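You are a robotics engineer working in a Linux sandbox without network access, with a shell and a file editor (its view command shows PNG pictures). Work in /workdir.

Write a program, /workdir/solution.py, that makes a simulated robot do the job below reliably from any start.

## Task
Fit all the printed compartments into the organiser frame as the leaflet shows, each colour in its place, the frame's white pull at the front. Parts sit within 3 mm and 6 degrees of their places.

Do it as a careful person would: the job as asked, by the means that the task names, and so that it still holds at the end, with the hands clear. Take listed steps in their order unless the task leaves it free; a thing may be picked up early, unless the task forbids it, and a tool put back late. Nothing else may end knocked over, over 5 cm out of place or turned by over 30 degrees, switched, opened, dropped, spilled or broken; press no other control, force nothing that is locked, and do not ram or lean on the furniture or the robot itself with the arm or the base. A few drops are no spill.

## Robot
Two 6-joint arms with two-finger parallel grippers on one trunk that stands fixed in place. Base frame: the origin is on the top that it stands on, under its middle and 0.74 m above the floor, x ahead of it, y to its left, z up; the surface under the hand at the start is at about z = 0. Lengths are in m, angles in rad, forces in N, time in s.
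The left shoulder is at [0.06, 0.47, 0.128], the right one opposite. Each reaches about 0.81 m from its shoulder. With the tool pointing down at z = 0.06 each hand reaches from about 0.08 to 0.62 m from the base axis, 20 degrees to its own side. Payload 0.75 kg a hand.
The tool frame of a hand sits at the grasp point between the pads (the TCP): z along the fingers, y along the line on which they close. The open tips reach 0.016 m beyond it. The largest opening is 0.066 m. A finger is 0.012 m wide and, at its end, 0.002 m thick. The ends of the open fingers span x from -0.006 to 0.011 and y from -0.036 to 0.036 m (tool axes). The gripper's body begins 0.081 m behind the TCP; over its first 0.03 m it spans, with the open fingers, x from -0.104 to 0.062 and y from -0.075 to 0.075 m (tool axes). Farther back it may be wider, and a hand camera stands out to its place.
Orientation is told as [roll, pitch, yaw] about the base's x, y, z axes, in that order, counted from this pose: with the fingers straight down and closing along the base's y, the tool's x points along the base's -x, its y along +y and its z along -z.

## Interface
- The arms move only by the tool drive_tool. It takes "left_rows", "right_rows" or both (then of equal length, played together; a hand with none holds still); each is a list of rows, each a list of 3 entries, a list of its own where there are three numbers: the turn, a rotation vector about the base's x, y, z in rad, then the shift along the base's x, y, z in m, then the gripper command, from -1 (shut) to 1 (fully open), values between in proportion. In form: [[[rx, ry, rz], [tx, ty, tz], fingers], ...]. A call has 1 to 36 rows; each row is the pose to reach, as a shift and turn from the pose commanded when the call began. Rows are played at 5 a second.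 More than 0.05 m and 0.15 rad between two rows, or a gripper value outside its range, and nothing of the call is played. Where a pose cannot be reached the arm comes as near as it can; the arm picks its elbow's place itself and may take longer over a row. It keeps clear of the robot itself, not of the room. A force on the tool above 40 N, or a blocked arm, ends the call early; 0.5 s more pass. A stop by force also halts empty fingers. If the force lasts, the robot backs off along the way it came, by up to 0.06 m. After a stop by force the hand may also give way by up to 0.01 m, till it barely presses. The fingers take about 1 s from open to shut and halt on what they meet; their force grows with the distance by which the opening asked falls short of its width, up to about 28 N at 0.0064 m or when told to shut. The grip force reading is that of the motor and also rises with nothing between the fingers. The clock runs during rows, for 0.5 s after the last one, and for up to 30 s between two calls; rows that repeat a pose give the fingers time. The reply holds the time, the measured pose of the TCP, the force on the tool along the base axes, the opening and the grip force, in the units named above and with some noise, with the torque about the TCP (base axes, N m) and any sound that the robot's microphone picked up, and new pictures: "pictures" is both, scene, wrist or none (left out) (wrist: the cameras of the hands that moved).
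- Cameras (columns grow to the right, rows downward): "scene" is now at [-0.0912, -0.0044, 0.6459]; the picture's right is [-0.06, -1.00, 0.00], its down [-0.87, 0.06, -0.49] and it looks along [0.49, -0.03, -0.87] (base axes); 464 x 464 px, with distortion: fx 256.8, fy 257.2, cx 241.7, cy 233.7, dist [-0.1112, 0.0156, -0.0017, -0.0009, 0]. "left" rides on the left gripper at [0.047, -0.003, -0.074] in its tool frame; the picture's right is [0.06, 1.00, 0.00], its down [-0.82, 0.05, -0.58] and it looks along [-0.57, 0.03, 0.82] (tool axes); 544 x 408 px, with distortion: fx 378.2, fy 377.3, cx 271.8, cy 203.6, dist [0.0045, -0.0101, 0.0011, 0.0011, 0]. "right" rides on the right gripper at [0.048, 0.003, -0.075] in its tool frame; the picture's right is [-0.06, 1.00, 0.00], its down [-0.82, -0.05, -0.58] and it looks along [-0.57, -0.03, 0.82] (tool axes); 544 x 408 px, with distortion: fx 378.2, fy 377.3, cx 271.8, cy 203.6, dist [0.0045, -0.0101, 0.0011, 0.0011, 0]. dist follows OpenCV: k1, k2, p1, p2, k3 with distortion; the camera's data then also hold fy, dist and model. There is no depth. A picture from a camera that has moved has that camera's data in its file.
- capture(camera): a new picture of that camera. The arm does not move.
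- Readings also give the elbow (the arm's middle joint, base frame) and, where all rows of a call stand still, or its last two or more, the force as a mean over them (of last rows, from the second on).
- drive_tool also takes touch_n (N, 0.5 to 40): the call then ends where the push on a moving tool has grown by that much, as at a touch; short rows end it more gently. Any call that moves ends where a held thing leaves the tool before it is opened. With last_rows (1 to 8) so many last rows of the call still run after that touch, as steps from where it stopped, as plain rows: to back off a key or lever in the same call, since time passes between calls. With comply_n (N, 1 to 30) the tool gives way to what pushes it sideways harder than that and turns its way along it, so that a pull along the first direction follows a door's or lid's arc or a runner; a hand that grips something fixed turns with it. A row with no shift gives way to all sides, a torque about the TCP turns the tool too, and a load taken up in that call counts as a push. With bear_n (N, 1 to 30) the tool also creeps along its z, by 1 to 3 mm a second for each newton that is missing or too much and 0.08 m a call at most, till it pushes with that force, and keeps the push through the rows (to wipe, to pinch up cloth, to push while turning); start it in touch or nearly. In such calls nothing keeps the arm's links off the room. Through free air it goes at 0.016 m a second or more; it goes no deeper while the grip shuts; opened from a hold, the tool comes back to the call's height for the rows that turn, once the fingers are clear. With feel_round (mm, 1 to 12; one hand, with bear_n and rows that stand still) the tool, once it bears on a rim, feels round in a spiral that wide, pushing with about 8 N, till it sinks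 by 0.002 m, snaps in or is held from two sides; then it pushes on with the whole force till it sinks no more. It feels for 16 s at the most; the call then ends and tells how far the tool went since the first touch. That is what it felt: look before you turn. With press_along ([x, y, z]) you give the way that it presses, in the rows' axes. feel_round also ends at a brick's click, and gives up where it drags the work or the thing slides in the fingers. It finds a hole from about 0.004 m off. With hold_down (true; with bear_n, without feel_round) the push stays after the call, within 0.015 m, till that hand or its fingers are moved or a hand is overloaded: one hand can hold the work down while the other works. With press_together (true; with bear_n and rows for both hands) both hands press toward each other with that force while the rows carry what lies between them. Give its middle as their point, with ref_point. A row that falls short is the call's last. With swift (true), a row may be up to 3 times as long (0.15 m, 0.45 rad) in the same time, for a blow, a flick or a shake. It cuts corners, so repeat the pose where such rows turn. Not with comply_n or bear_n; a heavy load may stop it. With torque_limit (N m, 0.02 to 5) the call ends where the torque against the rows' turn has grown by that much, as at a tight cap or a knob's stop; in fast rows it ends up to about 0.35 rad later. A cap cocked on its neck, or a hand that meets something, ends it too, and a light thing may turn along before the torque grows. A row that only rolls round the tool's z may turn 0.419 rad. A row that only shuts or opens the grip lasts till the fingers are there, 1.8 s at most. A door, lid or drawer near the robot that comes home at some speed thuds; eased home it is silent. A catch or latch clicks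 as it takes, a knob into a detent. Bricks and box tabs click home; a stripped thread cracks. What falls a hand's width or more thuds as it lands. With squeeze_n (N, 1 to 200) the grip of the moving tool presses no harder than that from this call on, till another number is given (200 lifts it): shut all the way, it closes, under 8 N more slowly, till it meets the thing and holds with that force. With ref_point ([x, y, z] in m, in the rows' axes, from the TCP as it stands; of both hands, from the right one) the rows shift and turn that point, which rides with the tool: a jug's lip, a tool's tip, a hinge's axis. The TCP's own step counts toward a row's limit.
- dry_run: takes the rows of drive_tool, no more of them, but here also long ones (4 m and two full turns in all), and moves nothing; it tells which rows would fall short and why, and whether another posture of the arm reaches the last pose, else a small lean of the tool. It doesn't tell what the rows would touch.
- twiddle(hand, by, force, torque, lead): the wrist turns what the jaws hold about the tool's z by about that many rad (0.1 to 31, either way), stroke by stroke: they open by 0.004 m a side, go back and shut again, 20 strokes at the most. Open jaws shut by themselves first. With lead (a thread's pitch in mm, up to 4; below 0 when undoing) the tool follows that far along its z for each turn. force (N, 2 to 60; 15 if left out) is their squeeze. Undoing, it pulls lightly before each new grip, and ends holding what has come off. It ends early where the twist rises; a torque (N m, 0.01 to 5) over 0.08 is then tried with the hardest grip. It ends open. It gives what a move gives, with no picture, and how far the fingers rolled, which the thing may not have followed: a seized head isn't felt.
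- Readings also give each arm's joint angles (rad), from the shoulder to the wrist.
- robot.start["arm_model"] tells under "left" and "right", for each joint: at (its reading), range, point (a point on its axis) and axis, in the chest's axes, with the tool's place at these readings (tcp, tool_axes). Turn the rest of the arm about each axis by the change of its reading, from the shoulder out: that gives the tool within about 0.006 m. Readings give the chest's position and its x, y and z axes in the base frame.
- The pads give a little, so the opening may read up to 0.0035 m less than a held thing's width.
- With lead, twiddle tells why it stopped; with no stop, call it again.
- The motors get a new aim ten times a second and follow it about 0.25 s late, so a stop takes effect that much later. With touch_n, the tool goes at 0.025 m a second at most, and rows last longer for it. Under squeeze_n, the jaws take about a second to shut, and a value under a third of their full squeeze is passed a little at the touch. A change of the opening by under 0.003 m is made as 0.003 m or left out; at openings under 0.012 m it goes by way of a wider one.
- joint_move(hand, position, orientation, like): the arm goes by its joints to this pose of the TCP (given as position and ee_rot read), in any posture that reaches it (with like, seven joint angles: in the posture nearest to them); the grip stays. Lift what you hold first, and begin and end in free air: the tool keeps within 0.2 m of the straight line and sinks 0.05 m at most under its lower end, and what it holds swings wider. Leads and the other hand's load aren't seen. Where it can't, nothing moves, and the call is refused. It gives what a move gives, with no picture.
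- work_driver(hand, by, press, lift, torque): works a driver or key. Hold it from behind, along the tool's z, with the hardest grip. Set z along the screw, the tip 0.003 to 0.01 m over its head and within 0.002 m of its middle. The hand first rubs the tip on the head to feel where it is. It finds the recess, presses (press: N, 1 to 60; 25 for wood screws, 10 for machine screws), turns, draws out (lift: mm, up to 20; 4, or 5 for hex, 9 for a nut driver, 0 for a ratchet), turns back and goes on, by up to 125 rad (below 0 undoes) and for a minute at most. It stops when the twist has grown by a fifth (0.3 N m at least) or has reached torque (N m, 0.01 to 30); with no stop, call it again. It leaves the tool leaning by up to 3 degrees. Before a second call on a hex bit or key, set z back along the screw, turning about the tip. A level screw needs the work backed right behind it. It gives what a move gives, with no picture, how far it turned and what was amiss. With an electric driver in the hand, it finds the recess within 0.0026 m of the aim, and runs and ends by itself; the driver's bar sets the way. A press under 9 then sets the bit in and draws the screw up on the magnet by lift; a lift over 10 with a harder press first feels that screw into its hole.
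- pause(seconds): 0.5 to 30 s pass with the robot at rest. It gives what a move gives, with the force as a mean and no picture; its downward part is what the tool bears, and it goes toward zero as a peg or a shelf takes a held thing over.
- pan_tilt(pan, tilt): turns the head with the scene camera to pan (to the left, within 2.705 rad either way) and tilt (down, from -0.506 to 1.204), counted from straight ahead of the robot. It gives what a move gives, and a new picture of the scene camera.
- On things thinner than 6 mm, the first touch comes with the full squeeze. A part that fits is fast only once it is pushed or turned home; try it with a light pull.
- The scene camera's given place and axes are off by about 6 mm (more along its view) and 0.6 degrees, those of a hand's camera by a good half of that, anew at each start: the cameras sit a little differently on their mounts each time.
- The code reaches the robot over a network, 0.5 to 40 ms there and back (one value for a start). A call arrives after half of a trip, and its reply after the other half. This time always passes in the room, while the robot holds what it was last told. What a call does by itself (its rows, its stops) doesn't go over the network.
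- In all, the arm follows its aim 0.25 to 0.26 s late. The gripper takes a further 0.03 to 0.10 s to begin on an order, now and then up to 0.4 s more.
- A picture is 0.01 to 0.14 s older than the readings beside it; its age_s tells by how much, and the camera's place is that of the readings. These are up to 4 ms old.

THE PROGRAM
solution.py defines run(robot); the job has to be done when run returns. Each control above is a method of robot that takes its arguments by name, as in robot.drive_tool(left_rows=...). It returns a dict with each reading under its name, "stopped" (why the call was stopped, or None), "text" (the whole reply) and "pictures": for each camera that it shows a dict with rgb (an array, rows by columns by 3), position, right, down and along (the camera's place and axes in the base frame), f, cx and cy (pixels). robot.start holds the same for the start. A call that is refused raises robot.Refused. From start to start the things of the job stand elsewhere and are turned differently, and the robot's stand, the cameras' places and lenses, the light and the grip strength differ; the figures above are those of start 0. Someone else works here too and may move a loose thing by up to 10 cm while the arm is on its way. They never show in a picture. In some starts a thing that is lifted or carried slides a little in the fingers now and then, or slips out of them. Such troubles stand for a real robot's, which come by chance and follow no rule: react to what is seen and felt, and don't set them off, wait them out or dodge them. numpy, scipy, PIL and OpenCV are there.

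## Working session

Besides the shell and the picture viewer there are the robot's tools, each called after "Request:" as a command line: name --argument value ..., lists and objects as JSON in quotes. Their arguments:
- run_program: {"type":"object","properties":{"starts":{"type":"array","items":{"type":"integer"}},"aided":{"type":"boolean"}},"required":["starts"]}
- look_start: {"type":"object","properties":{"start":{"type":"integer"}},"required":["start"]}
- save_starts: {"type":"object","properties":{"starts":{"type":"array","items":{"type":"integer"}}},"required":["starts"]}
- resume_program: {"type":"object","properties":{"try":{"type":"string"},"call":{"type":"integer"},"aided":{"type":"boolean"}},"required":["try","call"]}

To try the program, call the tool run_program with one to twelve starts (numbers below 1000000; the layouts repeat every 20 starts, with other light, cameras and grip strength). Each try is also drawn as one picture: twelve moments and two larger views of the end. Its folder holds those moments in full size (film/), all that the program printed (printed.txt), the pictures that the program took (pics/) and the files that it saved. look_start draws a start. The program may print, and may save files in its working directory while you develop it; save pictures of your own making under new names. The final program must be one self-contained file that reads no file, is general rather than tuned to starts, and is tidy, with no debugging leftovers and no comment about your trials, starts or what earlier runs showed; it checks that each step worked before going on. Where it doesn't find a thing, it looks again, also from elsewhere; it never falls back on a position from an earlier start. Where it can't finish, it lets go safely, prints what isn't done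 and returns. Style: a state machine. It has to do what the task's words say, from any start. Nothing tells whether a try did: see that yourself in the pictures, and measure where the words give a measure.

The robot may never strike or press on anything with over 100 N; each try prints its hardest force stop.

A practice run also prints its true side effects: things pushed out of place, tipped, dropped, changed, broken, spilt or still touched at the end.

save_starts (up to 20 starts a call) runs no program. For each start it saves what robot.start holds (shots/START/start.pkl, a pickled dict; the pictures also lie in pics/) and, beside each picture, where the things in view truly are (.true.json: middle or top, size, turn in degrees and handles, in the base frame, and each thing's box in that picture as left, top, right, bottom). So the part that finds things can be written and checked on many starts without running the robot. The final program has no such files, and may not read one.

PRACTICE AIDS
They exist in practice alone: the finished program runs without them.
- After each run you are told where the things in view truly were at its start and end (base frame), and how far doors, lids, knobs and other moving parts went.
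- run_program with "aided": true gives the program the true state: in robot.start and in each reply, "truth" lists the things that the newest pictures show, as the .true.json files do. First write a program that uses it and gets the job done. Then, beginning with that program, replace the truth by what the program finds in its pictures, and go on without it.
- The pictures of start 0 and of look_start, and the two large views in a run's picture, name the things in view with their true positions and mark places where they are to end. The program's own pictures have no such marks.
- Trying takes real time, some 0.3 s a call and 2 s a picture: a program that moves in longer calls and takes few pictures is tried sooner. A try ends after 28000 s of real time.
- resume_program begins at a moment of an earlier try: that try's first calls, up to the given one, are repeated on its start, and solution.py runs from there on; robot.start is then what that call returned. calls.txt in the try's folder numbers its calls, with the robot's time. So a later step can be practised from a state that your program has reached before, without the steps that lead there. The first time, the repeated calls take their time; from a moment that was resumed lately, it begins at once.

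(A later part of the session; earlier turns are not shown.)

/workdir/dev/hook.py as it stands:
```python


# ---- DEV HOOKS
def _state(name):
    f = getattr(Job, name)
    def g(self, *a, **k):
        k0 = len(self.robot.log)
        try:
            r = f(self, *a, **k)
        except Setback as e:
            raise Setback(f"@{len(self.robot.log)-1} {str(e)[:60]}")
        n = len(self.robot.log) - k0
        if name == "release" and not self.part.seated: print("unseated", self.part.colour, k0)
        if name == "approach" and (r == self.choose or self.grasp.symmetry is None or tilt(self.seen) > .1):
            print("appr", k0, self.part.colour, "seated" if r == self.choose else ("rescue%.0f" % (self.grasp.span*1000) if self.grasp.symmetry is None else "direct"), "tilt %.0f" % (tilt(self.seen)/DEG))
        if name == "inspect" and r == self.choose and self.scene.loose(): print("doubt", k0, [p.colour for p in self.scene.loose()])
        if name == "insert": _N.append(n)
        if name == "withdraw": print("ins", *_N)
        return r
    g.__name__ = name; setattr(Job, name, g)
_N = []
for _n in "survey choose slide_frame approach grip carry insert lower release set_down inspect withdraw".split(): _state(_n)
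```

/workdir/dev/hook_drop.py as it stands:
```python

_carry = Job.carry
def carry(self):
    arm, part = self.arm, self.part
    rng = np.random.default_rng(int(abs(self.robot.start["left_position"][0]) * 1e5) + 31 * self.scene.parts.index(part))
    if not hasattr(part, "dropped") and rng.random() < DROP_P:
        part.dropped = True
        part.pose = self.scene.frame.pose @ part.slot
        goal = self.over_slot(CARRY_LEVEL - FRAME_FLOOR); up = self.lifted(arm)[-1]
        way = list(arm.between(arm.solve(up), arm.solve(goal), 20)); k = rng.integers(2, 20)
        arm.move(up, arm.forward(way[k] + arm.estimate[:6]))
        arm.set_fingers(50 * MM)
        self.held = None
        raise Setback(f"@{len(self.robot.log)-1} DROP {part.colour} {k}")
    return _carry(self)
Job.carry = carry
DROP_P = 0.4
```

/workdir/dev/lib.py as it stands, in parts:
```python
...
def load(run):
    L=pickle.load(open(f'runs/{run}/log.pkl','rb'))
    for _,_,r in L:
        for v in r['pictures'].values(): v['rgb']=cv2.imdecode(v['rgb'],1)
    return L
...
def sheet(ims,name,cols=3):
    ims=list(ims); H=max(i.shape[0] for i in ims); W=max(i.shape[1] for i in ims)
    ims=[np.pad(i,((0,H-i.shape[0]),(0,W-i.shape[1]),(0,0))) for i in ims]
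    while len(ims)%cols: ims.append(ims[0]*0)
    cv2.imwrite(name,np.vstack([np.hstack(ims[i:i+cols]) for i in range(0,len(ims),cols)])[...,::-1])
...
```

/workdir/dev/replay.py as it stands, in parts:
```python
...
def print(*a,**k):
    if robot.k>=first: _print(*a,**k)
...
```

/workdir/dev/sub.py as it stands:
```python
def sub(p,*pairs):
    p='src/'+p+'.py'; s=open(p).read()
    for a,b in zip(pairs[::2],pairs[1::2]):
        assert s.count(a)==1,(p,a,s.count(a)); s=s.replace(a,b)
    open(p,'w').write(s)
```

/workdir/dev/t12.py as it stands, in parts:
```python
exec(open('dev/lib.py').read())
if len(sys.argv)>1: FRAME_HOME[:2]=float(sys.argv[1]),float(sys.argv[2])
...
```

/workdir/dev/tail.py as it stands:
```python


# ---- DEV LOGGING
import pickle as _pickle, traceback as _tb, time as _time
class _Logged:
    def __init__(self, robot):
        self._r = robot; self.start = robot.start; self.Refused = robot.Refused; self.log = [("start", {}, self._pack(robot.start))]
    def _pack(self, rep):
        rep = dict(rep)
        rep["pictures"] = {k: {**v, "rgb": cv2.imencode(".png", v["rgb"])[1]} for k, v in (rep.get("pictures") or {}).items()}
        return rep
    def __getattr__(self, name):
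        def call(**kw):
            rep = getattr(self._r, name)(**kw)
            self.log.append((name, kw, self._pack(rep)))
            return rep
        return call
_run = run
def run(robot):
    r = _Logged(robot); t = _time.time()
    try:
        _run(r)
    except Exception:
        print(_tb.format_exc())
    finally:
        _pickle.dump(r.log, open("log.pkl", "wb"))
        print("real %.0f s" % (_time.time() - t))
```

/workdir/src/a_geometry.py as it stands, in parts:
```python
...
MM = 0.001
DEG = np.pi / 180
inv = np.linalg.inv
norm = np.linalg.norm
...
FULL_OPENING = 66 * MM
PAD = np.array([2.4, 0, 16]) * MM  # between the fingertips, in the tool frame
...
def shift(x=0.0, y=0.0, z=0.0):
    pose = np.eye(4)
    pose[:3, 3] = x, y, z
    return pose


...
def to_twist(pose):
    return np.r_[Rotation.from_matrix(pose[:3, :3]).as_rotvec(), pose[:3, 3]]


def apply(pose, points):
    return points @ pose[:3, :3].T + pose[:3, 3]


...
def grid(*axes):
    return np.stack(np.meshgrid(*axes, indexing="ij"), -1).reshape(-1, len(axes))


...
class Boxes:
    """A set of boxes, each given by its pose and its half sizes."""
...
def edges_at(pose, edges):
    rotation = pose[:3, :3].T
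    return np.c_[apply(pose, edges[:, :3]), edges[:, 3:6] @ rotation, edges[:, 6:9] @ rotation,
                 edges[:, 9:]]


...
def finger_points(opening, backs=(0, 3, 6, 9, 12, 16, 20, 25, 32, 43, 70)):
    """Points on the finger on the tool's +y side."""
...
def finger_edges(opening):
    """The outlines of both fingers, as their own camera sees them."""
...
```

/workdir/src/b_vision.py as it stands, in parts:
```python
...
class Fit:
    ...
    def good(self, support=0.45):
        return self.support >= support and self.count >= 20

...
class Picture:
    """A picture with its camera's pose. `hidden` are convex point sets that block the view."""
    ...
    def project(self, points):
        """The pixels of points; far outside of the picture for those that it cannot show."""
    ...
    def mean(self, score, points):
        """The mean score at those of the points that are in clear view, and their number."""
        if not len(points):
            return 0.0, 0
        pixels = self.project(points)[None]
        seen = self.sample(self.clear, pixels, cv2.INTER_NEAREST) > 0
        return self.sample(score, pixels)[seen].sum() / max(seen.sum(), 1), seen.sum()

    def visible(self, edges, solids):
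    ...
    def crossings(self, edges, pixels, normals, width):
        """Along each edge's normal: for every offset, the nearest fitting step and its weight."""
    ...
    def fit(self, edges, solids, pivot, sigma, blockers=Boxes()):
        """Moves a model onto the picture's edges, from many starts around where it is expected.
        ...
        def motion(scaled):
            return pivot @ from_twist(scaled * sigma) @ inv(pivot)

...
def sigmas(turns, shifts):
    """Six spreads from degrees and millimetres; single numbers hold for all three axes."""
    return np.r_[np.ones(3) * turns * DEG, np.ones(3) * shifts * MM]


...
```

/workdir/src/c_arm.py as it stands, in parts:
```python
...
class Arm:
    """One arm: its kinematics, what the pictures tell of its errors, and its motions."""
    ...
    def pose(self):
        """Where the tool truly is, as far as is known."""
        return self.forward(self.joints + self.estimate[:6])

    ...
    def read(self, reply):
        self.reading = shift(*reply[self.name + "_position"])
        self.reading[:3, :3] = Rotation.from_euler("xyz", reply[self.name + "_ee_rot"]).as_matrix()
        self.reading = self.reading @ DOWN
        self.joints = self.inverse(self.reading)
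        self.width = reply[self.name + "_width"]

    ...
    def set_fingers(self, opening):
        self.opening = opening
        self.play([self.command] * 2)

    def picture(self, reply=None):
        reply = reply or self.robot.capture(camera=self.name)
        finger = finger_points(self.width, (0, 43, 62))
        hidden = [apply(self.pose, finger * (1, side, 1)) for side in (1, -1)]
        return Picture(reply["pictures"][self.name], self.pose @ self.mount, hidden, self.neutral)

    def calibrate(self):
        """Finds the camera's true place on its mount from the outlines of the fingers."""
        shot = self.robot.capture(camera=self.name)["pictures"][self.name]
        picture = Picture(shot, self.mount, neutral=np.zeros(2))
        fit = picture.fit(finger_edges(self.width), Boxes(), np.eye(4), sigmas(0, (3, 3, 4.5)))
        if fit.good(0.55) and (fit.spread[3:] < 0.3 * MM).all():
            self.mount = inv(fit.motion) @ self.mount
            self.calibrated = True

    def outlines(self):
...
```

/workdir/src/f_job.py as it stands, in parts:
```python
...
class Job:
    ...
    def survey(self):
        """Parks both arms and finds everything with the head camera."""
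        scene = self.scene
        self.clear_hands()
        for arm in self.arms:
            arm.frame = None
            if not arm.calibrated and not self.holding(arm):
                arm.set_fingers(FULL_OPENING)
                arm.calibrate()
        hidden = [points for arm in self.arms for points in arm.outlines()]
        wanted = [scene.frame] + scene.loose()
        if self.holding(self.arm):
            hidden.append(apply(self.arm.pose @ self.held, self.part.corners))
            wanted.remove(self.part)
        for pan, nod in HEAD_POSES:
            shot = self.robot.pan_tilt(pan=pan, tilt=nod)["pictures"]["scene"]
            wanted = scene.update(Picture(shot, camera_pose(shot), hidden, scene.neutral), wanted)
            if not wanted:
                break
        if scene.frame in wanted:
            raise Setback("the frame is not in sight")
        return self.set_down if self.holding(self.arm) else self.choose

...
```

View /workdir/dev/a.png

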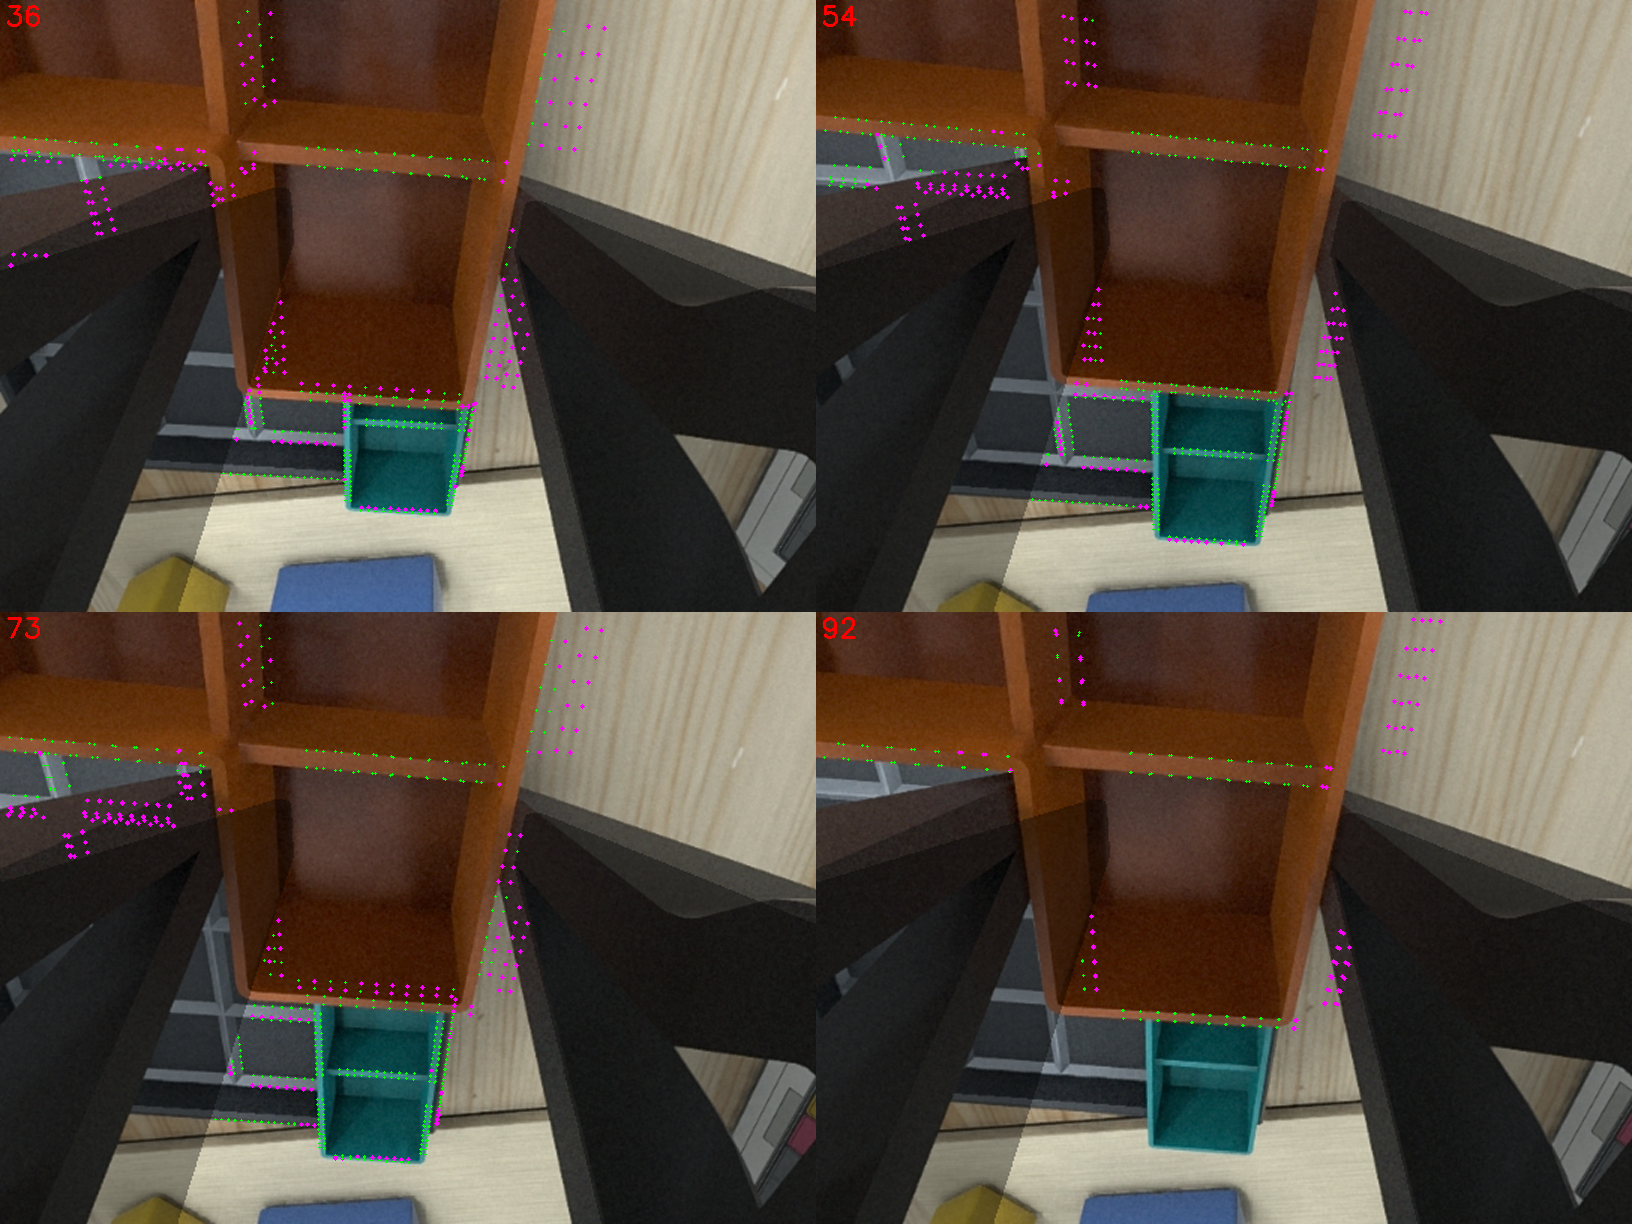

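```bash
cd /workdir && python dev/replay.py 015_start39 12 2>&1 | head -30
```

```text
[1] park l at [268. 461. 207.] err [-1.   0.1 -0.2 -2.4  1.   7.3] w66.0
[2] park r at [ 269. -462.  204.] err [ 0.2 -0.4 -0.1 -1.3 -1.5  4.3] w66.0
   [4] fit calibrate n126 sup 0.48 cnt 56 [-0.  -0.   0.   5.5 -0.6 -1.7] spread 0.05 0.14
   [6] fit calibrate n126 sup 0.81 cnt 90 [ 0.   0.  -0.   4.9 -1.9 -5.5] spread 0.05 0.08
   [7] fit find_frame n2308 sup 0.69 cnt 889 [-0.  -0.   0.9  0.1  5.6  0. ] spread 0.09 0.61
   [7] fit find_boards n374 sup 0.89 cnt 281 [-0.  -0.   1.1 -6.6 -1.6  0. ] spread 0.12 0.68
   [7] fit find_boards n374 sup 0.80 cnt 232 [-0.  -0.   0.  -5.8  5.3  0. ] spread 0.12 0.76
[8] travel r at [276. -88. 147.] err [-0.9  0.3  0.   0.7  0.3 -7.3] w66.0
   [8] search 0.81 [-7.8 22.   0. ]
   [8] fit overlook_frame n2308 sup 0.70 cnt 787 [-0.5  2.5  0.8  9.9 -1.4  4.8] spread 0.07 0.09
   [8] fit overlook_frame n2308 sup 0.70 cnt 788 [-0. -0. -0.  0. -0.  0.] spread 0.07 0.10
   [8] fit sight_frame n2308 sup 0.70 cnt 787 [ 0.  0.  0.  0. -0. -0.] spread 0.07 0.17
[9] travel r at [ 318. -126.  101.] err [-0.5 -0.7 -0.1 -0.4 -0.4 -0.2] w24.2
   [9] fit sight_frame n2308 sup 0.80 cnt 226 [ 0.1  0.3  0.1 -0.9 -2.7 -0. ] spread 0.18 0.33
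[10] slide_frame r at [ 317. -128.   67.] err [-0.5 -0.2 -0.  -0.2 -0.1  0.6] w24.2
   [10] fit sight_frame n2308 sup 0.82 cnt 178 [-0.1 -0.3  0.  -0.6 -0.  -0.2] spread 0.15 0.25
[11] slide_frame r at [ 316. -128.   31.] err [ 0.2 -0.   0.  -0.9 -0.8  0.5] w24.2
end
[array([0., 0., 0., 0., 0., 0.]), array([ 0.1,  0.1,  0.1, -1.7,  1.8,  2.6])] [array([-8.3,  0. ], dtype=float32)]
```

```bash
cd /workdir && cat dev/lib.py && cat > dev/t16.py <<'EOF'
exec(open('dev/lib.py').read())
import glob,os,time
runs=sorted(os.path.basename(p) for p in glob.glob('runs/*'))
seen=set()
for r in runs[::-1]:
    st=r.split('start')[1]
    if st in seen: continue
    try: L=load(r)
    except Exception as e: continue
    class R: start=L[0][2]
    done=set()
    for n,k,rep in L[1:12]:
        if n=='capture' and k['camera'] in('left','right') and k['camera'] not in done:
            seen.add(st); name=k['camera']; done.add(name)
            a=Arm(R,name); shot=rep['pictures'][name]; w=rep.get(name+'_width',0.066)
            p=Picture(shot,a.mount,neutral=np.zeros(2))
            out=[]
            for sg in ((3,3,4.5),(5,5,6)):
                f=p.fit(finger_edges(w),Boxes(),np.eye(4),sigmas(0,sg)); out.append('%.2f %s'%(f.support,np.round(f.motion[:3,3]*1000,1)))
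            t=time.process_time()
            fs=[(p.fit(edges_at(shift(*o),finger_edges(w)),Boxes(),np.eye(4),sigmas(0,(3,3,4.5))),o) for o in grid((0,5,-5),(0,5,-5),[0])*MM]
            f,o=max(fs,key=lambda x:x[0].support)
            print(r,name,*out,'| %.2f'%f.support,np.round((f.motion[:3,3]+o)*1000,1),sum(x[0].support>f.support-.03 for x in fs),'%.1fs'%(time.process_time()-t))
EOF
python dev/t16.py
```

```text
import pickle,sys,time,json,glob,types
def load_src(pat='src/[a-z]_*.py'):
    for f in sorted(glob.glob(pat)): exec(compile(open(f).read(),f,'exec'),globals())
load_src()
np.set_printoptions(linewidth=200,suppress=True,precision=1)
def load(run):
    L=pickle.load(open(f'runs/{run}/log.pkl','rb'))
    for _,_,r in L:
        for v in r['pictures'].values(): v['rgb']=cv2.imdecode(v['rgb'],1)
    return L
def truth(s): return json.load(open(glob.glob(f'shots/{s%20}/pics/*scene*.true.json')[0]))['things']
def sheet(ims,name,cols=3):
    ims=list(ims); H=max(i.shape[0] for i in ims); W=max(i.shape[1] for i in ims)
    ims=[np.pad(i,((0,H-i.shape[0]),(0,W-i.shape[1]),(0,0))) for i in ims]
    while len(ims)%cols: ims.append(ims[0]*0)
    cv2.imwrite(name,np.vstack([np.hstack(ims[i:i+cols]) for i in range(0,len(ims),cols)])[...,::-1])
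TRUE_ORDER=[2,1,5,4,10,8,7,6,11,3,9]
def true_scene(s):
    th=truth(s); sc=Scene(); f=th[0]
    sc.frame.pose=planar(*f['centre'][:2],f['yaw']*DEG)@shift(0,.006)
    sc.boards={np.sign(b['centre'][1]):planar(*b['centre'][:2],(b['yaw']+90)*DEG) for b in th if 'board' in b['name']}; sc.ends=f['centre'][1]+np.array([-.69,.69])
    l=([x for x in th if x['name']=='leaflet']+[dict(centre=[f['centre'][0]+.25,f['centre'][1]])])[0]; sc.leaflet=LEAFLET.at(shift(l["centre"][0]-.097,l["centre"][1]))
    for p,i in zip(sc.parts,TRUE_ORDER):
        p.pose=planar(*th[i]['centre'][:2],th[i]['yaw']*DEG,.009)@shift(*-(p.cells.min(0)+p.cells.max(0))/2)
    return sc
015_start39 left 0.48 [ 5.5 -0.6 -1.7] 0.92 [ 6.8 -6.9 -1.4] | 0.92 [ 6.8 -6.9 -1.4] 4 0.3s
015_start39 right 0.81 [ 4.9 -1.9 -5.5] 0.81 [ 4.9 -1.8 -5.5] | 0.81 [ 4.9 -1.8 -5.5] 7 0.3s
015_start37 left 0.86 [-2.2 -2.3 -0.9] 0.86 [-2.2 -2.3 -0.9] | 0.86 [-2.2 -2.3 -0.9] 8 0.3s
015_start37 right 0.86 [ 3.2 -2.6 -2.8] 0.86 [ 3.2 -2.6 -2.8] | 0.86 [ 3.2 -2.6 -2.8] 8 0.3s
015_start36 left 0.67 [1.1 1.6 1.2] 0.67 [1.1 1.6 1.2] | 0.67 [1.1 1.6 1.2] 8 0.3s
015_start36 right 0.71 [ 1.  -2.4  1.4] 0.71 [ 1.  -2.4  1.4] | 0.71 [ 1.  -2.4  1.4] 8 0.3s
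015_start35 left 0.57 [-0.8 -3.8 -0.8] 0.62 [ 2.8 -1.1 -9.4] | 0.62 [ 2.8 -1.1 -9.4] 2 0.3s
015_start35 right 0.60 [ 1.5 -0.5 -7.4] 0.60 [ 1.5 -0.5 -7.4] | 0.60 [ 1.5 -0.5 -7.4] 4 0.3s
015_start32 left 0.97 [ 4.8 -4.7 -2.8] 0.97 [ 4.8 -4.7 -2.8] | 0.98 [ 4.8 -4.7 -2.8] 7 0.3s
015_start32 right 0.65 [ 2.2  5.2 -2.7] 0.65 [ 2.2  5.2 -2.7] | 0.65 [ 2.2  5.2 -2.6] 6 0.3s
015_start31 left 0.91 [ 1.6 -0.5 -3.3] 0.91 [ 1.6 -0.5 -3.3] | 0.91 [ 1.6 -0.5 -3.3] 9 0.3s
015_start31 right 0.68 [ 1.9 -1.1  0.9] 0.68 [ 1.9 -1.1  0.9] | 0.68 [ 1.9 -1.1  0.9] 9 0.3s
015_start30 left 0.90 [ 3.6  3.1 -3.1] 0.90 [ 3.6  3.1 -3.1] | 0.90 [ 3.6  3.1 -3.1] 6 0.3s
015_start30 right 0.74 [0.9 2.2 7.2] 0.74 [0.9 2.2 7.3] | 0.74 [0.9 2.2 7.3] 5 0.3s
015_start29 left 0.92 [ 0.3 -3.2  3.4] 0.92 [ 0.3 -3.2  3.4] | 0.92 [ 0.3 -3.2  3.4] 7 0.3s
015_start29 right 0.59 [-0.9 -3.2  3.4] 0.61 [ 2.5 -0.4 -4.2] | 0.61 [ 2.5 -0.4 -4.2] 9 0.3s
015_start26 left 0.84 [ 2.9  2.6 -3.1] 0.84 [ 2.9  2.6 -3.1] | 0.84 [ 2.9  2.6 -3.1] 5 0.3s
015_start26 right 0.85 [-0.5 -1.8 -2.8] 0.85 [-0.5 -1.8 -2.8] | 0.86 [-0.5 -1.8 -2.8] 9 0.3s
015_start22 left 0.72 [ 0.2  1.7 -3.9] 0.72 [ 0.2  1.7 -3.9] | 0.72 [ 0.2  1.7 -3.9] 8 0.3s
015_start22 right 0.82 [-1.8  0.4 -2.5] 0.82 [-1.8  0.4 -2.5] | 0.82 [-1.8  0.4 -2.5] 8 0.3s
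013_start9 left 0.81 [-1.3  0.1 -2.3] 0.81 [-1.3  0.1 -2.3] | 0.81 [-1.3  0.1 -2.3] 9 0.3s
013_start9 right 0.70 [-1.8 -0.1  7.7] 0.70 [-1.8 -0.1  7.7] | 0.71 [-1.8 -0.1  7.7] 8 0.3s
013_start8 left 0.92 [-5.8 -2.3 11. ] 0.92 [-5.8 -2.3 11. ] | 0.93 [-5.8 -2.3 11. ] 4 0.3s
013_start8 right 0.87 [1.7 4.1 3.8] 0.87 [1.7 4.1 3.8] | 0.87 [1.7 4.1 3.8] 5 0.3s
013_start7 left 0.94 [ 0.7  1.3 -1.8] 0.94 [ 0.7  1.3 -1.8] | 0.94 [ 0.7  1.3 -1.8] 8 0.3s
013_start7 right 0.74 [-6.9  1.   3. ] 0.74 [-6.9  1.   3. ] | 0.74 [-6.9  1.   3. ] 5 0.3s
013_start6 left 0.67 [ 0.6  0.9 -1.4] 0.67 [ 0.6  0.9 -1.4] | 0.67 [ 0.6  0.9 -1.4] 9 0.3s
013_start6 right 0.79 [-1.9 -0.7  8.5] 0.79 [-1.9 -0.7  8.5] | 0.79 [-1.9 -0.7  8.5] 5 0.3s
013_start5 left 0.60 [-4.2  1.8  1.4] 0.60 [-4.2  1.8  1.4] | 0.64 [-5.5  1.   4.1] 3 0.3s
013_start5 right 0.88 [ 4.4  2.9 -5.1] 0.88 [ 4.4  2.9 -5.1] | 0.88 [ 4.4  2.9 -5.1] 6 0.3s
013_start15 left 0.85 [-3.  -0.9 -1.2] 0.85 [-3.  -0.9 -1.2] | 0.85 [-3.  -0.9 -1.2] 8 0.3s
013_start15 right 0.63 [-0.7 -0.2  2.5] 0.63 [-0.7 -0.2  2.5] | 0.63 [-0.7 -0.2  2.5] 9 0.3s
013_start14 left 0.77 [-0.8  0.   2.5] 0.77 [-0.8  0.   2.5] | 0.77 [-0.8  0.   2.5] 8 0.3s
013_start14 right 0.92 [-4.  -0.8 -0.1] 0.92 [-4.  -0.8 -0.1] | 0.92 [-4.  -0.8 -0.1] 8 0.3s
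013_start13 left 0.92 [-2.9 -0.4  3.1] 0.92 [-2.9 -0.4  3.1] | 0.92 [-2.9 -0.4  3.1] 7 0.3s
013_start13 right 0.91 [-2.3  2.8 -0.8] 0.91 [-2.3  2.8 -0.8] | 0.91 [-2.3  2.8 -0.8] 8 0.3s
013_start12 left 0.87 [ 1.8  1.1 -7.8] 0.87 [ 1.8  1.1 -7.8] | 0.87 [ 1.8  1.1 -7.8] 9 0.3s
013_start12 right 0.74 [ 3.2 -2.   2.3] 0.74 [ 3.2 -2.   2.3] | 0.74 [ 3.2 -2.   2.3] 8 0.3s
013_start11 left 0.83 [3.  3.1 3. ] 0.83 [3.  3.1 3. ] | 0.84 [3.  3.1 3. ] 6 0.4s
013_start11 right 0.83 [-0.6 -1.1  3.1] 0.83 [-0.6 -1.1  3.1] | 0.83 [-0.6 -1.1  3.1] 8 0.3s
013_start10 left 0.84 [ 0.7 -1.8 -2.9] 0.84 [ 0.7 -1.8 -2.9] | 0.84 [ 0.7 -1.8 -2.9] 8 0.3s
013_start10 right 0.77 [ 3.4  0.6 -3.6] 0.77 [ 3.4  0.6 -3.6] | 0.77 [ 3.4  0.6 -3.6] 7 0.3s
013_start0 left 0.78 [-5.7  3.4  5.7] 0.78 [-5.7  3.4  5.7] | 0.78 [-5.7  3.4  5.7] 4 0.3s
013_start0 right 0.91 [ 1.1  0.2 -4.5] 0.91 [ 1.1  0.2 -4.5] | 0.91 [ 1.1  0.2 -4.5] 9 0.3s
012_start4 left 0.85 [ 2.3 -0.7  0.2] 0.85 [ 2.3 -0.7  0.2] | 0.85 [ 2.3 -0.7  0.2] 9 0.3s
012_start4 right 0.81 [ 1.8  4.1 -1.3] 0.81 [ 1.8  4.1 -1.3] | 0.81 [ 1.8  4.1 -1.3] 6 0.3s
012_start3 left 0.88 [ 0.7  1.1 -2.1] 0.88 [ 0.7  1.1 -2.1] | 0.88 [ 0.7  1.1 -2.1] 9 0.3s
012_start3 right 0.78 [ 0.5 -2.9  1.5] 0.78 [ 0.5 -2.9  1.5] | 0.78 [ 0.4 -2.9  1.5] 7 0.3s
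012_start2 left 0.80 [-1.5  0.5  5. ] 0.80 [-1.5  0.5  5. ] | 0.80 [-1.5  0.5  5. ] 7 0.3s
012_start2 right 0.70 [ 6.5 -0.6 -2.3] 0.70 [ 6.5 -0.6 -2.3] | 0.70 [ 6.5 -0.6 -2.3] 6 0.3s
012_start18 left 0.90 [ 1.1  3.8 -1.9] 0.90 [ 1.1  3.8 -1.9] | 0.90 [ 1.1  3.8 -1.9] 7 0.3s
012_start18 right 0.81 [-0.4 -1.1 -1.1] 0.81 [-0.4 -1.1 -1.1] | 0.81 [-0.4 -1.1 -1.1] 9 0.3s
011_start1 left 0.87 [ 2.8 -0.5 -4.7] 0.87 [ 2.8 -0.5 -4.7] | 0.87 [ 2.8 -0.5 -4.7] 7 0.3s
011_start1 right 0.77 [-1.5  1.9  5.5] 0.77 [-1.5  1.9  5.5] | 0.78 [-1.5  1.9  5.5] 8 0.3s
```

```bash
cd /workdir && cat > dev/t17.py <<'EOF'
exec(open('dev/lib.py').read())
ims=[]
for r,name in [x.split(':') for x in sys.argv[1:]]:
    L=load(r)
    class R: start=L[0][2]
    for n,k,rep in L[1:12]:
        if n=='capture' and k['camera']==name:
            a=Arm(R,name); shot=rep['pictures'][name]; w=rep.get(name+'_width',0.066)
            p=Picture(shot,a.mount,neutral=np.zeros(2))
            fs=[(p.fit(edges_at(shift(*o),finger_edges(w)),Boxes(),np.eye(4),sigmas(0,(3,3,4.5))),o) for o in grid((0,5,-5),(0,5,-5),[0])*MM]
            f,o=max(fs,key=lambda x:x[0].support)
            z=1.5; im=cv2.resize((255*(shot['rgb']/255.)**.6).astype('u1'),None,fx=z,fy=z,interpolation=cv2.INTER_CUBIC)
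            seen=p.visible(edges_at(f.motion@shift(*o),finger_edges(w)),Boxes())
            px=p.project(seen[:,:3]); n=(p.project(seen[:,:3]+1e-4*seen[:,3:6])-px)[:,::-1]*(1,-1); n/=norm(n,axis=1)[:,None]
            n*=np.sign(((p.project(seen[:,:3]+1e-4*seen[:,6:9])-px)*n).sum(1))[:,None]
            a,ww=p.crossings(seen,px,n,4); ok=ww[:,8]*np.exp(-.5*(a[:,8]/.8)**2)>.4
            for u,o in zip(px,ok): cv2.circle(im,tuple(int(x) for x in np.round((u+.5)*z-.5)),2 if not o else 1,(0,255,0) if o else (255,0,255),-1)
            cv2.putText(im,f'{r} {name} {f.support:.2f}',(5,25),0,.8,(255,0,0),2); ims.append(im); break
sheet(ims,'dev/a.png',2)
EOF
python dev/t17.py 015_start35:left 015_start35:right 015_start29:right 013_start5:left
```

```text
(no output)
```

View /workdir/dev/a.png

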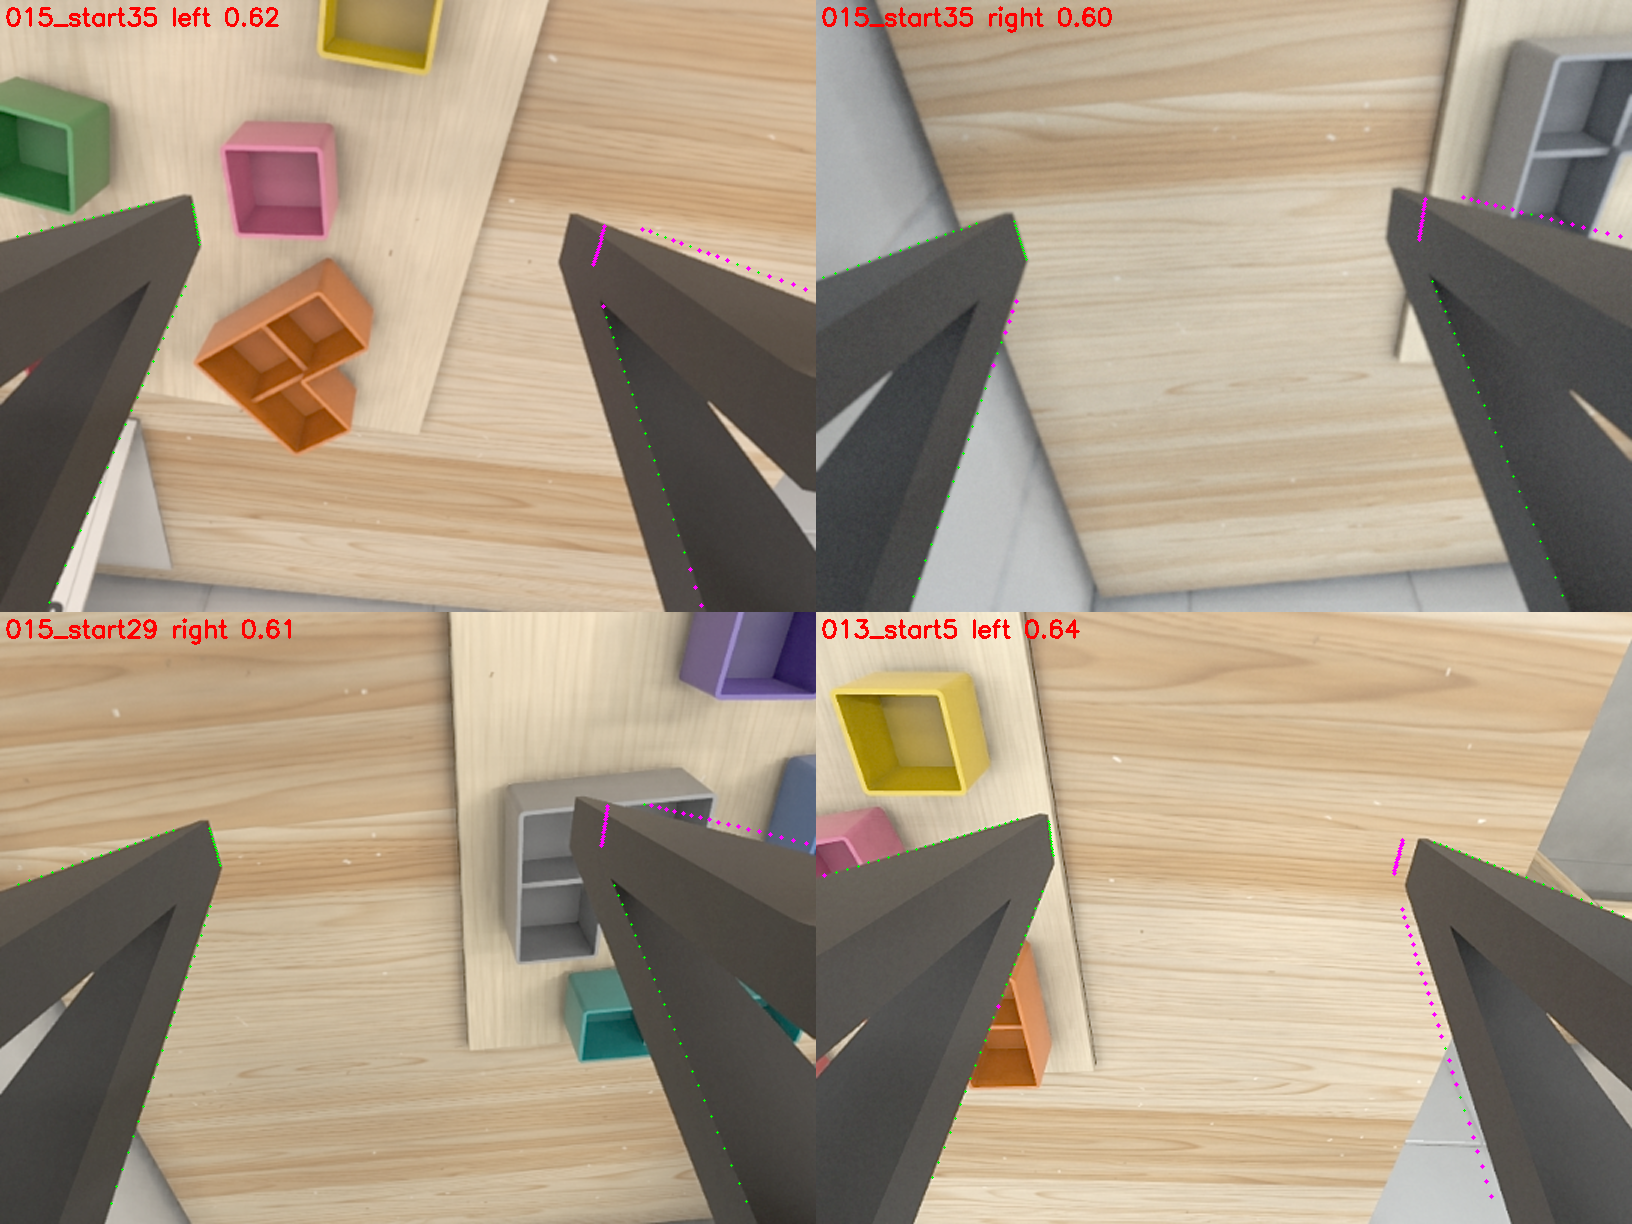

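```bash
cd /workdir && cat > dev/mkcal.py <<'EOF'
exec(open('dev/lib.py').read())
import os
runs=sorted(os.path.basename(p) for p in glob.glob('runs/*'))
seen=set(); out=[]
for r in runs[::-1]:
    st=r.split('start')[1]
    if st in seen: continue
    try: L=load(r)
    except Exception as e: continue
    class R: start=L[0][2]
    done=set()
    for n,k,rep in L[1:12]:
        if n=='capture' and k['camera'] in('left','right') and k['camera'] not in done:
            seen.add(st); name=k['camera']; done.add(name)
            a=Arm(R,name); out.append((st+name[0],a.mount,rep['pictures'][name],rep.get(name+'_width',0.066)))
pickle.dump(out,open('dev/cal.pkl','wb'))
EOF
python dev/mkcal.py; cat > dev/t16.py <<'EOF'
exec(open('dev/lib.py').read())
for tag,mount,shot,w in pickle.load(open('dev/cal.pkl','rb')):
    p=Picture(shot,mount,neutral=np.zeros(2)); out=[]
    for rot in (0,0.5):
        fs=[(p.fit(edges_at(shift(*o),finger_edges(w)),Boxes(),shift(*mount[:3,3]),sigmas(rot,(3,3,4.5))),o) for o in grid((0,5,-5),(0,5,-5),[0])*MM]
        f,o=max(fs,key=lambda x:x[0].support); m=f.motion@shift(*o)
        out.append('%.2f %s %s %d'%(f.support,np.round(to_twist(m)[:3]/DEG,1),np.round((apply(m,PAD[None])[0]-PAD)*1000,1),sum(x[0].support>f.support-.03 for x in fs)))
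    print(tag,'%.1f'%(w*1000),*out,sep=' | ')
EOF
python dev/t16.py
```

```text
39l | 66.0 | 0.92 [0. 0. 0.] [ 6.8 -6.9 -1.4] 4 | 0.93 [0.1 0.2 0. ] [ 6.9 -6.9 -1.4] 4
39r | 66.0 | 0.81 [ 0.  0. -0.] [ 4.9 -1.8 -5.5] 7 | 0.86 [0.1 0.4 0. ] [ 5.  -1.9 -5.6] 6
37l | 66.0 | 0.86 [ 0. -0. -0.] [-2.2 -2.3 -0.9] 8 | 0.98 [ 0.4 -0.1  0.1] [-2.2 -2.4 -1. ] 8
37r | 66.0 | 0.86 [ 0.  0. -0.] [ 3.2 -2.6 -2.8] 8 | 0.91 [ 0.   0.  -0.1] [ 3.2 -2.7 -2.8] 7
36l | 66.0 | 0.67 [-0. -0.  0.] [1.1 1.6 1.2] 8 | 0.98 [-0.1  0.1  0.5] [1.1 1.9 0.4] 9
36r | 66.0 | 0.71 [ 0.  0. -0.] [ 1.  -2.4  1.4] 8 | 0.94 [-0.   0.1 -0.5] [ 1.1 -2.6  1.7] 8
35l | 66.0 | 0.62 [ 0. -0.  0.] [ 2.8 -1.1 -9.4] 2 | 0.99 [ 0.5 -0.3 -0.2] [-0.9 -4.2 -0.9] 8
35r | 66.0 | 0.60 [ 0. -0. -0.] [ 1.5 -0.5 -7.4] 4 | 0.92 [ 0.3  0.3 -0.4] [-1.4 -3.7  0.2] 8
32l | 66.0 | 0.98 [-0.  0.  0.] [ 4.8 -4.7 -2.8] 7 | 0.98 [ 0.1 -0.   0.1] [ 4.8 -4.7 -2.8] 6
32r | 66.0 | 0.65 [-0. -0.  0.] [ 2.2  5.2 -2.6] 6 | 0.99 [-0.4 -0.2  0.2] [ 2.1  5.4 -3.1] 6
31l | 66.0 | 0.91 [-0.  0.  0.] [ 1.6 -0.5 -3.3] 9 | 0.93 [-0.1  0.2 -0. ] [ 1.7 -0.4 -3.3] 7
31r | 66.0 | 0.68 [-0. -0.  0.] [ 1.9 -1.1  0.9] 9 | 0.94 [-0.2  0.1  0.3] [ 1.9 -0.8  0.3] 9
30l | 66.0 | 0.90 [-0.  0.  0.] [ 3.6  3.1 -3.1] 6 | 0.99 [0.1 0.  0.3] [ 3.7  3.2 -3.2] 6
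30r | 66.0 | 0.74 [-0.  0.  0.] [0.9 2.2 7.3] 5 | 0.89 [-0.5  0.2 -0.1] [1.  2.3 7.1] 5
29l | 66.0 | 0.92 [ 0. -0. -0.] [ 0.3 -3.2  3.4] 7 | 0.99 [ 0.4 -0.   0.1] [ 0.3 -3.3  3.4] 7
29r | 66.0 | 0.61 [ 0. -0. -0.] [ 2.5 -0.4 -4.2] 9 | 0.86 [ 0.3  0.  -0.3] [-0.8 -3.5  3.9] 8
26l | 66.0 | 0.84 [0. 0. 0.] [ 2.9  2.6 -3.1] 5 | 0.95 [0.4 0.3 0.4] [ 3.1  2.7 -3.2] 6
26r | 66.0 | 0.86 [-0. -0.  0.] [-0.5 -1.8 -2.8] 9 | 0.86 [-0.2  0.  -0.1] [-0.5 -1.8 -2.8] 8
22l | 66.0 | 0.72 [ 0. -0. -0.] [ 0.2  1.7 -3.9] 8 | 0.98 [ 0.3  0.1 -0.2] [ 0.2  1.4 -4.1] 9
22r | 66.0 | 0.82 [-0.  0.  0.] [-1.8  0.4 -2.5] 8 | 0.93 [-0.5  0.1 -0.3] [-1.8  0.5 -2.5] 9
9l | 66.0 | 0.81 [ 0.  0. -0.] [-1.3  0.1 -2.3] 9 | 0.98 [0.4 0.3 0.1] [-1.2 -0.1 -2.5] 8
9r | 66.0 | 0.71 [-0. -0.  0.] [-1.8 -0.1  7.7] 8 | 0.88 [-0.3 -0.3  0.1] [-2.   0.1  7.8] 9
8l | 66.0 | 0.93 [ 0.  0. -0.] [-5.8 -2.3 11. ] 4 | 0.99 [0.3 0.1 0.1] [-5.7 -2.4 11. ] 5
8r | 66.0 | 0.87 [ 0.  0. -0.] [1.7 4.1 3.8] 5 | 0.89 [-0.   0.2 -0. ] [1.9 4.  3.8] 5
7l | 66.0 | 0.94 [-0.  0.  0.] [ 0.7  1.3 -1.8] 8 | 0.97 [0.1 0.1 0.2] [ 0.7  1.3 -1.9] 9
7r | 66.0 | 0.74 [-0. -0.  0.] [-6.9  1.   3. ] 5 | 0.85 [-0.5  0.  -0.3] [-6.9  1.1  2.9] 6
6l | 66.0 | 0.67 [-0.  0.  0.] [ 0.6  0.9 -1.4] 9 | 0.96 [-0.2 -0.1  0.3] [ 0.6  1.2 -0.9] 9
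6r | 66.0 | 0.79 [ 0. -0. -0.] [-1.9 -0.7  8.5] 5 | 0.83 [-0.1 -0.3 -0.2] [-2.  -0.7  8.5] 7
5l | 66.0 | 0.64 [-0. -0.  0.] [-5.5  1.   4.1] 3 | 0.96 [-0.3  0.1  0.4] [-4.1  2.1  0.4] 7
5r | 66.0 | 0.88 [ 0.  0. -0.] [ 4.4  2.9 -5.1] 6 | 0.96 [-0.2  0.1 -0.3] [ 4.5  2.8 -5.1] 4
15l | 66.0 | 0.85 [ 0. -0. -0.] [-3.  -0.9 -1.2] 8 | 0.98 [ 0.1 -0.1 -0.2] [-3.1 -1.1 -1.2] 8
15r | 66.0 | 0.63 [-0. -0.  0.] [-0.7 -0.2  2.5] 9 | 0.94 [-0.4  0.1  0.4] [-0.7  0.2  1.5] 9
14l | 66.0 | 0.77 [ 0.  0. -0.] [-0.8  0.   2.5] 8 | 0.95 [0.4 0.4 0. ] [-0.6 -0.2  2.2] 9
14r | 66.0 | 0.92 [ 0.  0. -0.] [-4.  -0.8 -0.1] 8 | 0.95 [-0.1  0.2 -0.2] [-3.9 -0.8 -0.1] 7
13l | 66.0 | 0.92 [-0.  0.  0.] [-2.9 -0.4  3.1] 7 | 0.94 [0.  0.1 0.1] [-2.9 -0.3  3.1] 8
13r | 66.0 | 0.91 [-0.  0.  0.] [-2.3  2.8 -0.8] 8 | 0.94 [-0.2  0.  -0.2] [-2.3  2.8 -0.8] 8
12l | 66.0 | 0.87 [ 0.  0. -0.] [ 1.8  1.1 -7.8] 9 | 0.96 [0.3 0.1 0. ] [ 1.8  1.  -7.9] 9
12r | 66.0 | 0.74 [-0. -0.  0.] [ 3.2 -2.   2.3] 8 | 0.99 [-0.4 -0.1  0.1] [ 3.2 -1.8  2.4] 8
11l | 66.0 | 0.84 [ 0.  0. -0.] [3.  3.1 3. ] 6 | 0.93 [ 0.1  0.3 -0.1] [3.2 3.  2.9] 4
11r | 66.0 | 0.83 [-0.  0.  0.] [-0.6 -1.1  3.1] 8 | 0.96 [-0.5  0.1 -0.2] [-0.5 -1.   2.9] 9
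10l | 66.0 | 0.84 [-0. -0.  0.] [ 0.7 -1.8 -2.9] 8 | 0.97 [ 0.1 -0.1  0.3] [ 0.6 -1.7 -2.9] 8
10r | 66.0 | 0.77 [-0.  0.  0.] [ 3.4  0.6 -3.6] 7 | 0.91 [-0.4  0.2 -0.1] [ 3.5  0.7 -3.7] 7
0l | 66.0 | 0.78 [ 0.  0. -0.] [-5.7  3.4  5.7] 4 | 0.99 [ 0.4  0.1 -0.1] [-5.6  3.2  5.6] 5
0r | 66.0 | 0.91 [-0.  0.  0.] [ 1.1  0.2 -4.5] 9 | 0.93 [-0.2  0.  -0.1] [ 1.1  0.2 -4.5] 9
4l | 66.0 | 0.85 [-0.  0.  0.] [ 2.3 -0.7  0.2] 9 | 0.96 [0.3 0.1 0.4] [ 2.4 -0.6  0.2] 9
4r | 66.0 | 0.81 [ 0. -0. -0.] [ 1.8  4.1 -1.3] 6 | 0.92 [-0.3 -0.  -0.4] [ 1.9  4.  -1.2] 6
3l | 66.0 | 0.88 [ 0.  0. -0.] [ 0.7  1.1 -2.1] 9 | 0.99 [0.4 0.2 0.2] [ 0.8  1.1 -2.2] 9
3r | 66.0 | 0.78 [ 0. -0. -0.] [ 0.4 -2.9  1.5] 7 | 0.93 [ 0.1 -0.4 -0.2] [ 0.3 -3.1  1.6] 8
2l | 66.0 | 0.80 [ 0. -0. -0.] [-1.5  0.5  5. ] 7 | 0.97 [ 0.3 -0.2 -0. ] [-1.6  0.3  5. ] 8
2r | 66.0 | 0.70 [ 0.  0. -0.] [ 6.5 -0.6 -2.3] 6 | 0.94 [-0.1  0.2 -0.6] [ 6.7 -1.  -1.8] 5
18l | 66.0 | 0.90 [ 0.  0. -0.] [ 1.1  3.8 -1.9] 7 | 0.96 [-0.1  0.1 -0.2] [ 1.2  3.8 -1.9] 7
18r | 66.0 | 0.81 [-0. -0.  0.] [-0.4 -1.1 -1.1] 9 | 0.90 [-0.3 -0.5 -0.1] [-0.6 -1.1 -1.1] 9
1l | 66.0 | 0.87 [ 0. -0. -0.] [ 2.8 -0.5 -4.7] 7 | 0.89 [ 0.2 -0.   0.1] [ 2.8 -0.5 -4.7] 9
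1r | 66.0 | 0.78 [ 0. -0. -0.] [-1.5  1.9  5.5] 8 | 0.92 [-0.1 -0.2 -0.4] [-1.5  1.7  5.7] 9
```

```bash
cd /workdir && cat dev/sub.py && cat > /tmp/e.py <<'EOF'
exec(open('dev/sub.py').read())
sub('c_arm','''        reply = reply or self.robot.capture(camera=self.name)
        finger = finger_points(self.width, (0, 43, 62))
        hidden = [apply(self.pose, finger * (1, side, 1)) for side in (1, -1)]
        return Picture(reply["pictures"][self.name], self.pose @ self.mount, hidden, self.neutral)

    def calibrate(self):
        """Finds the camera's true place on its mount from the outlines of the fingers."""
        shot = self.robot.capture(camera=self.name)["pictures"][self.name]
        picture = Picture(shot, self.mount, neutral=np.zeros(2))
        fit = picture.fit(finger_edges(self.width), Boxes(), np.eye(4), sigmas(0, (3, 3, 4.5)))
        if fit.good(0.55) and (fit.spread[3:] < 0.3 * MM).all():
            self.mount = inv(fit.motion) @ self.mount
            self.calibrated = True
''','''        shot = (reply or self.robot.capture(camera=self.name))["pictures"][self.name]
        if not self.calibrated and self.width > FULL_OPENING - MM:
            self.calibrate(shot)
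        finger = finger_points(self.width, (0, 43, 62))
        hidden = [apply(self.pose, finger * (1, side, 1)) for side in (1, -1)]
        return Picture(shot, self.pose @ self.mount, hidden, self.neutral)

    def calibrate(self, shot):
        """Finds the camera's true place on its mount from the outlines of the open fingers."""
        picture, edges = Picture(shot, self.mount, neutral=np.zeros(2)), finger_edges(self.width)
        results = []
        for guess in grid((0, 6, -6), (0, 6, -6), (4, -4)) * MM:
            picture.pose = shift(*guess) @ self.mount
            fit = picture.fit(edges, Boxes(), shift(*picture.pose[:3, 3]), sigmas(0.35, (3, 3, 4)))
            results.append((fit.support, inv(fit.motion) @ picture.pose))
        support, mount = max(results, key=lambda result: result[0])
        if support > 0.75:
            self.mount, self.calibrated = mount, True
''')
sub('f_job','''                arm.set_fingers(FULL_OPENING)
                arm.calibrate()''','''                arm.set_fingers(FULL_OPENING)
                arm.picture()''')
EOF
python /tmp/e.py; cat > dev/t16.py <<'EOF'
exec(open('dev/lib.py').read())
o=[]
for tag,mount,shot,w in pickle.load(open('dev/cal.pkl','rb')):
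    a=Arm.__new__(Arm); a.mount=mount; a.width=w; a.calibrated=False; a.calibrate(shot)
    m=mount@inv(a.mount)
    p=Picture(shot,a.mount,neutral=np.zeros(2)); f=p.fit(finger_edges(w),Boxes(),np.eye(4),sigmas(0,.1))
    o.append((tag,a.calibrated,f.support,to_twist(m)[:3]/DEG,(apply(m,PAD[None])[0]-PAD)*1000))
print(sum(x[1] for x in o),len(o),sorted(round(x[2],2) for x in o)[:8])
np.set_printoptions(precision=2)
for s in 'lr':
    v=np.array([np.r_[x[3],x[4]] for x in o if x[0][-1]==s]); print(s,v.mean(0),v.std(0))
EOF
python dev/t16.py; cat dev/build.sh
```

```text
def sub(p,*pairs):
    p='src/'+p+'.py'; s=open(p).read()
    for a,b in zip(pairs[::2],pairs[1::2]):
        assert s.count(a)==1,(p,a,s.count(a)); s=s.replace(a,b)
    open(p,'w').write(s)
54 54 [np.float64(0.83), np.float64(0.84), np.float64(0.86), np.float64(0.86), np.float64(0.86), np.float64(0.88), np.float64(0.88), np.float64(0.89)]
l [ 0.17  0.07  0.09  0.29 -0.09 -0.43] [0.2  0.15 0.19 2.95 2.59 3.75]
r [-0.17  0.03 -0.13  0.46 -0.01  0.57] [0.22 0.18 0.22 2.85 2.37 3.84]
#!/bin/bash
cd /workdir && cat src/[a-z]_*.py dev/hook.py "$@" dev/tail.py > solution.py && python -m pyflakes solution.py 2>/dev/null; python -c "import ast;ast.parse(open('solution.py').read())"
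```

```bash
cd /workdir && dev/build.sh dev/hook_drop.py
```

```text
(no output)
```

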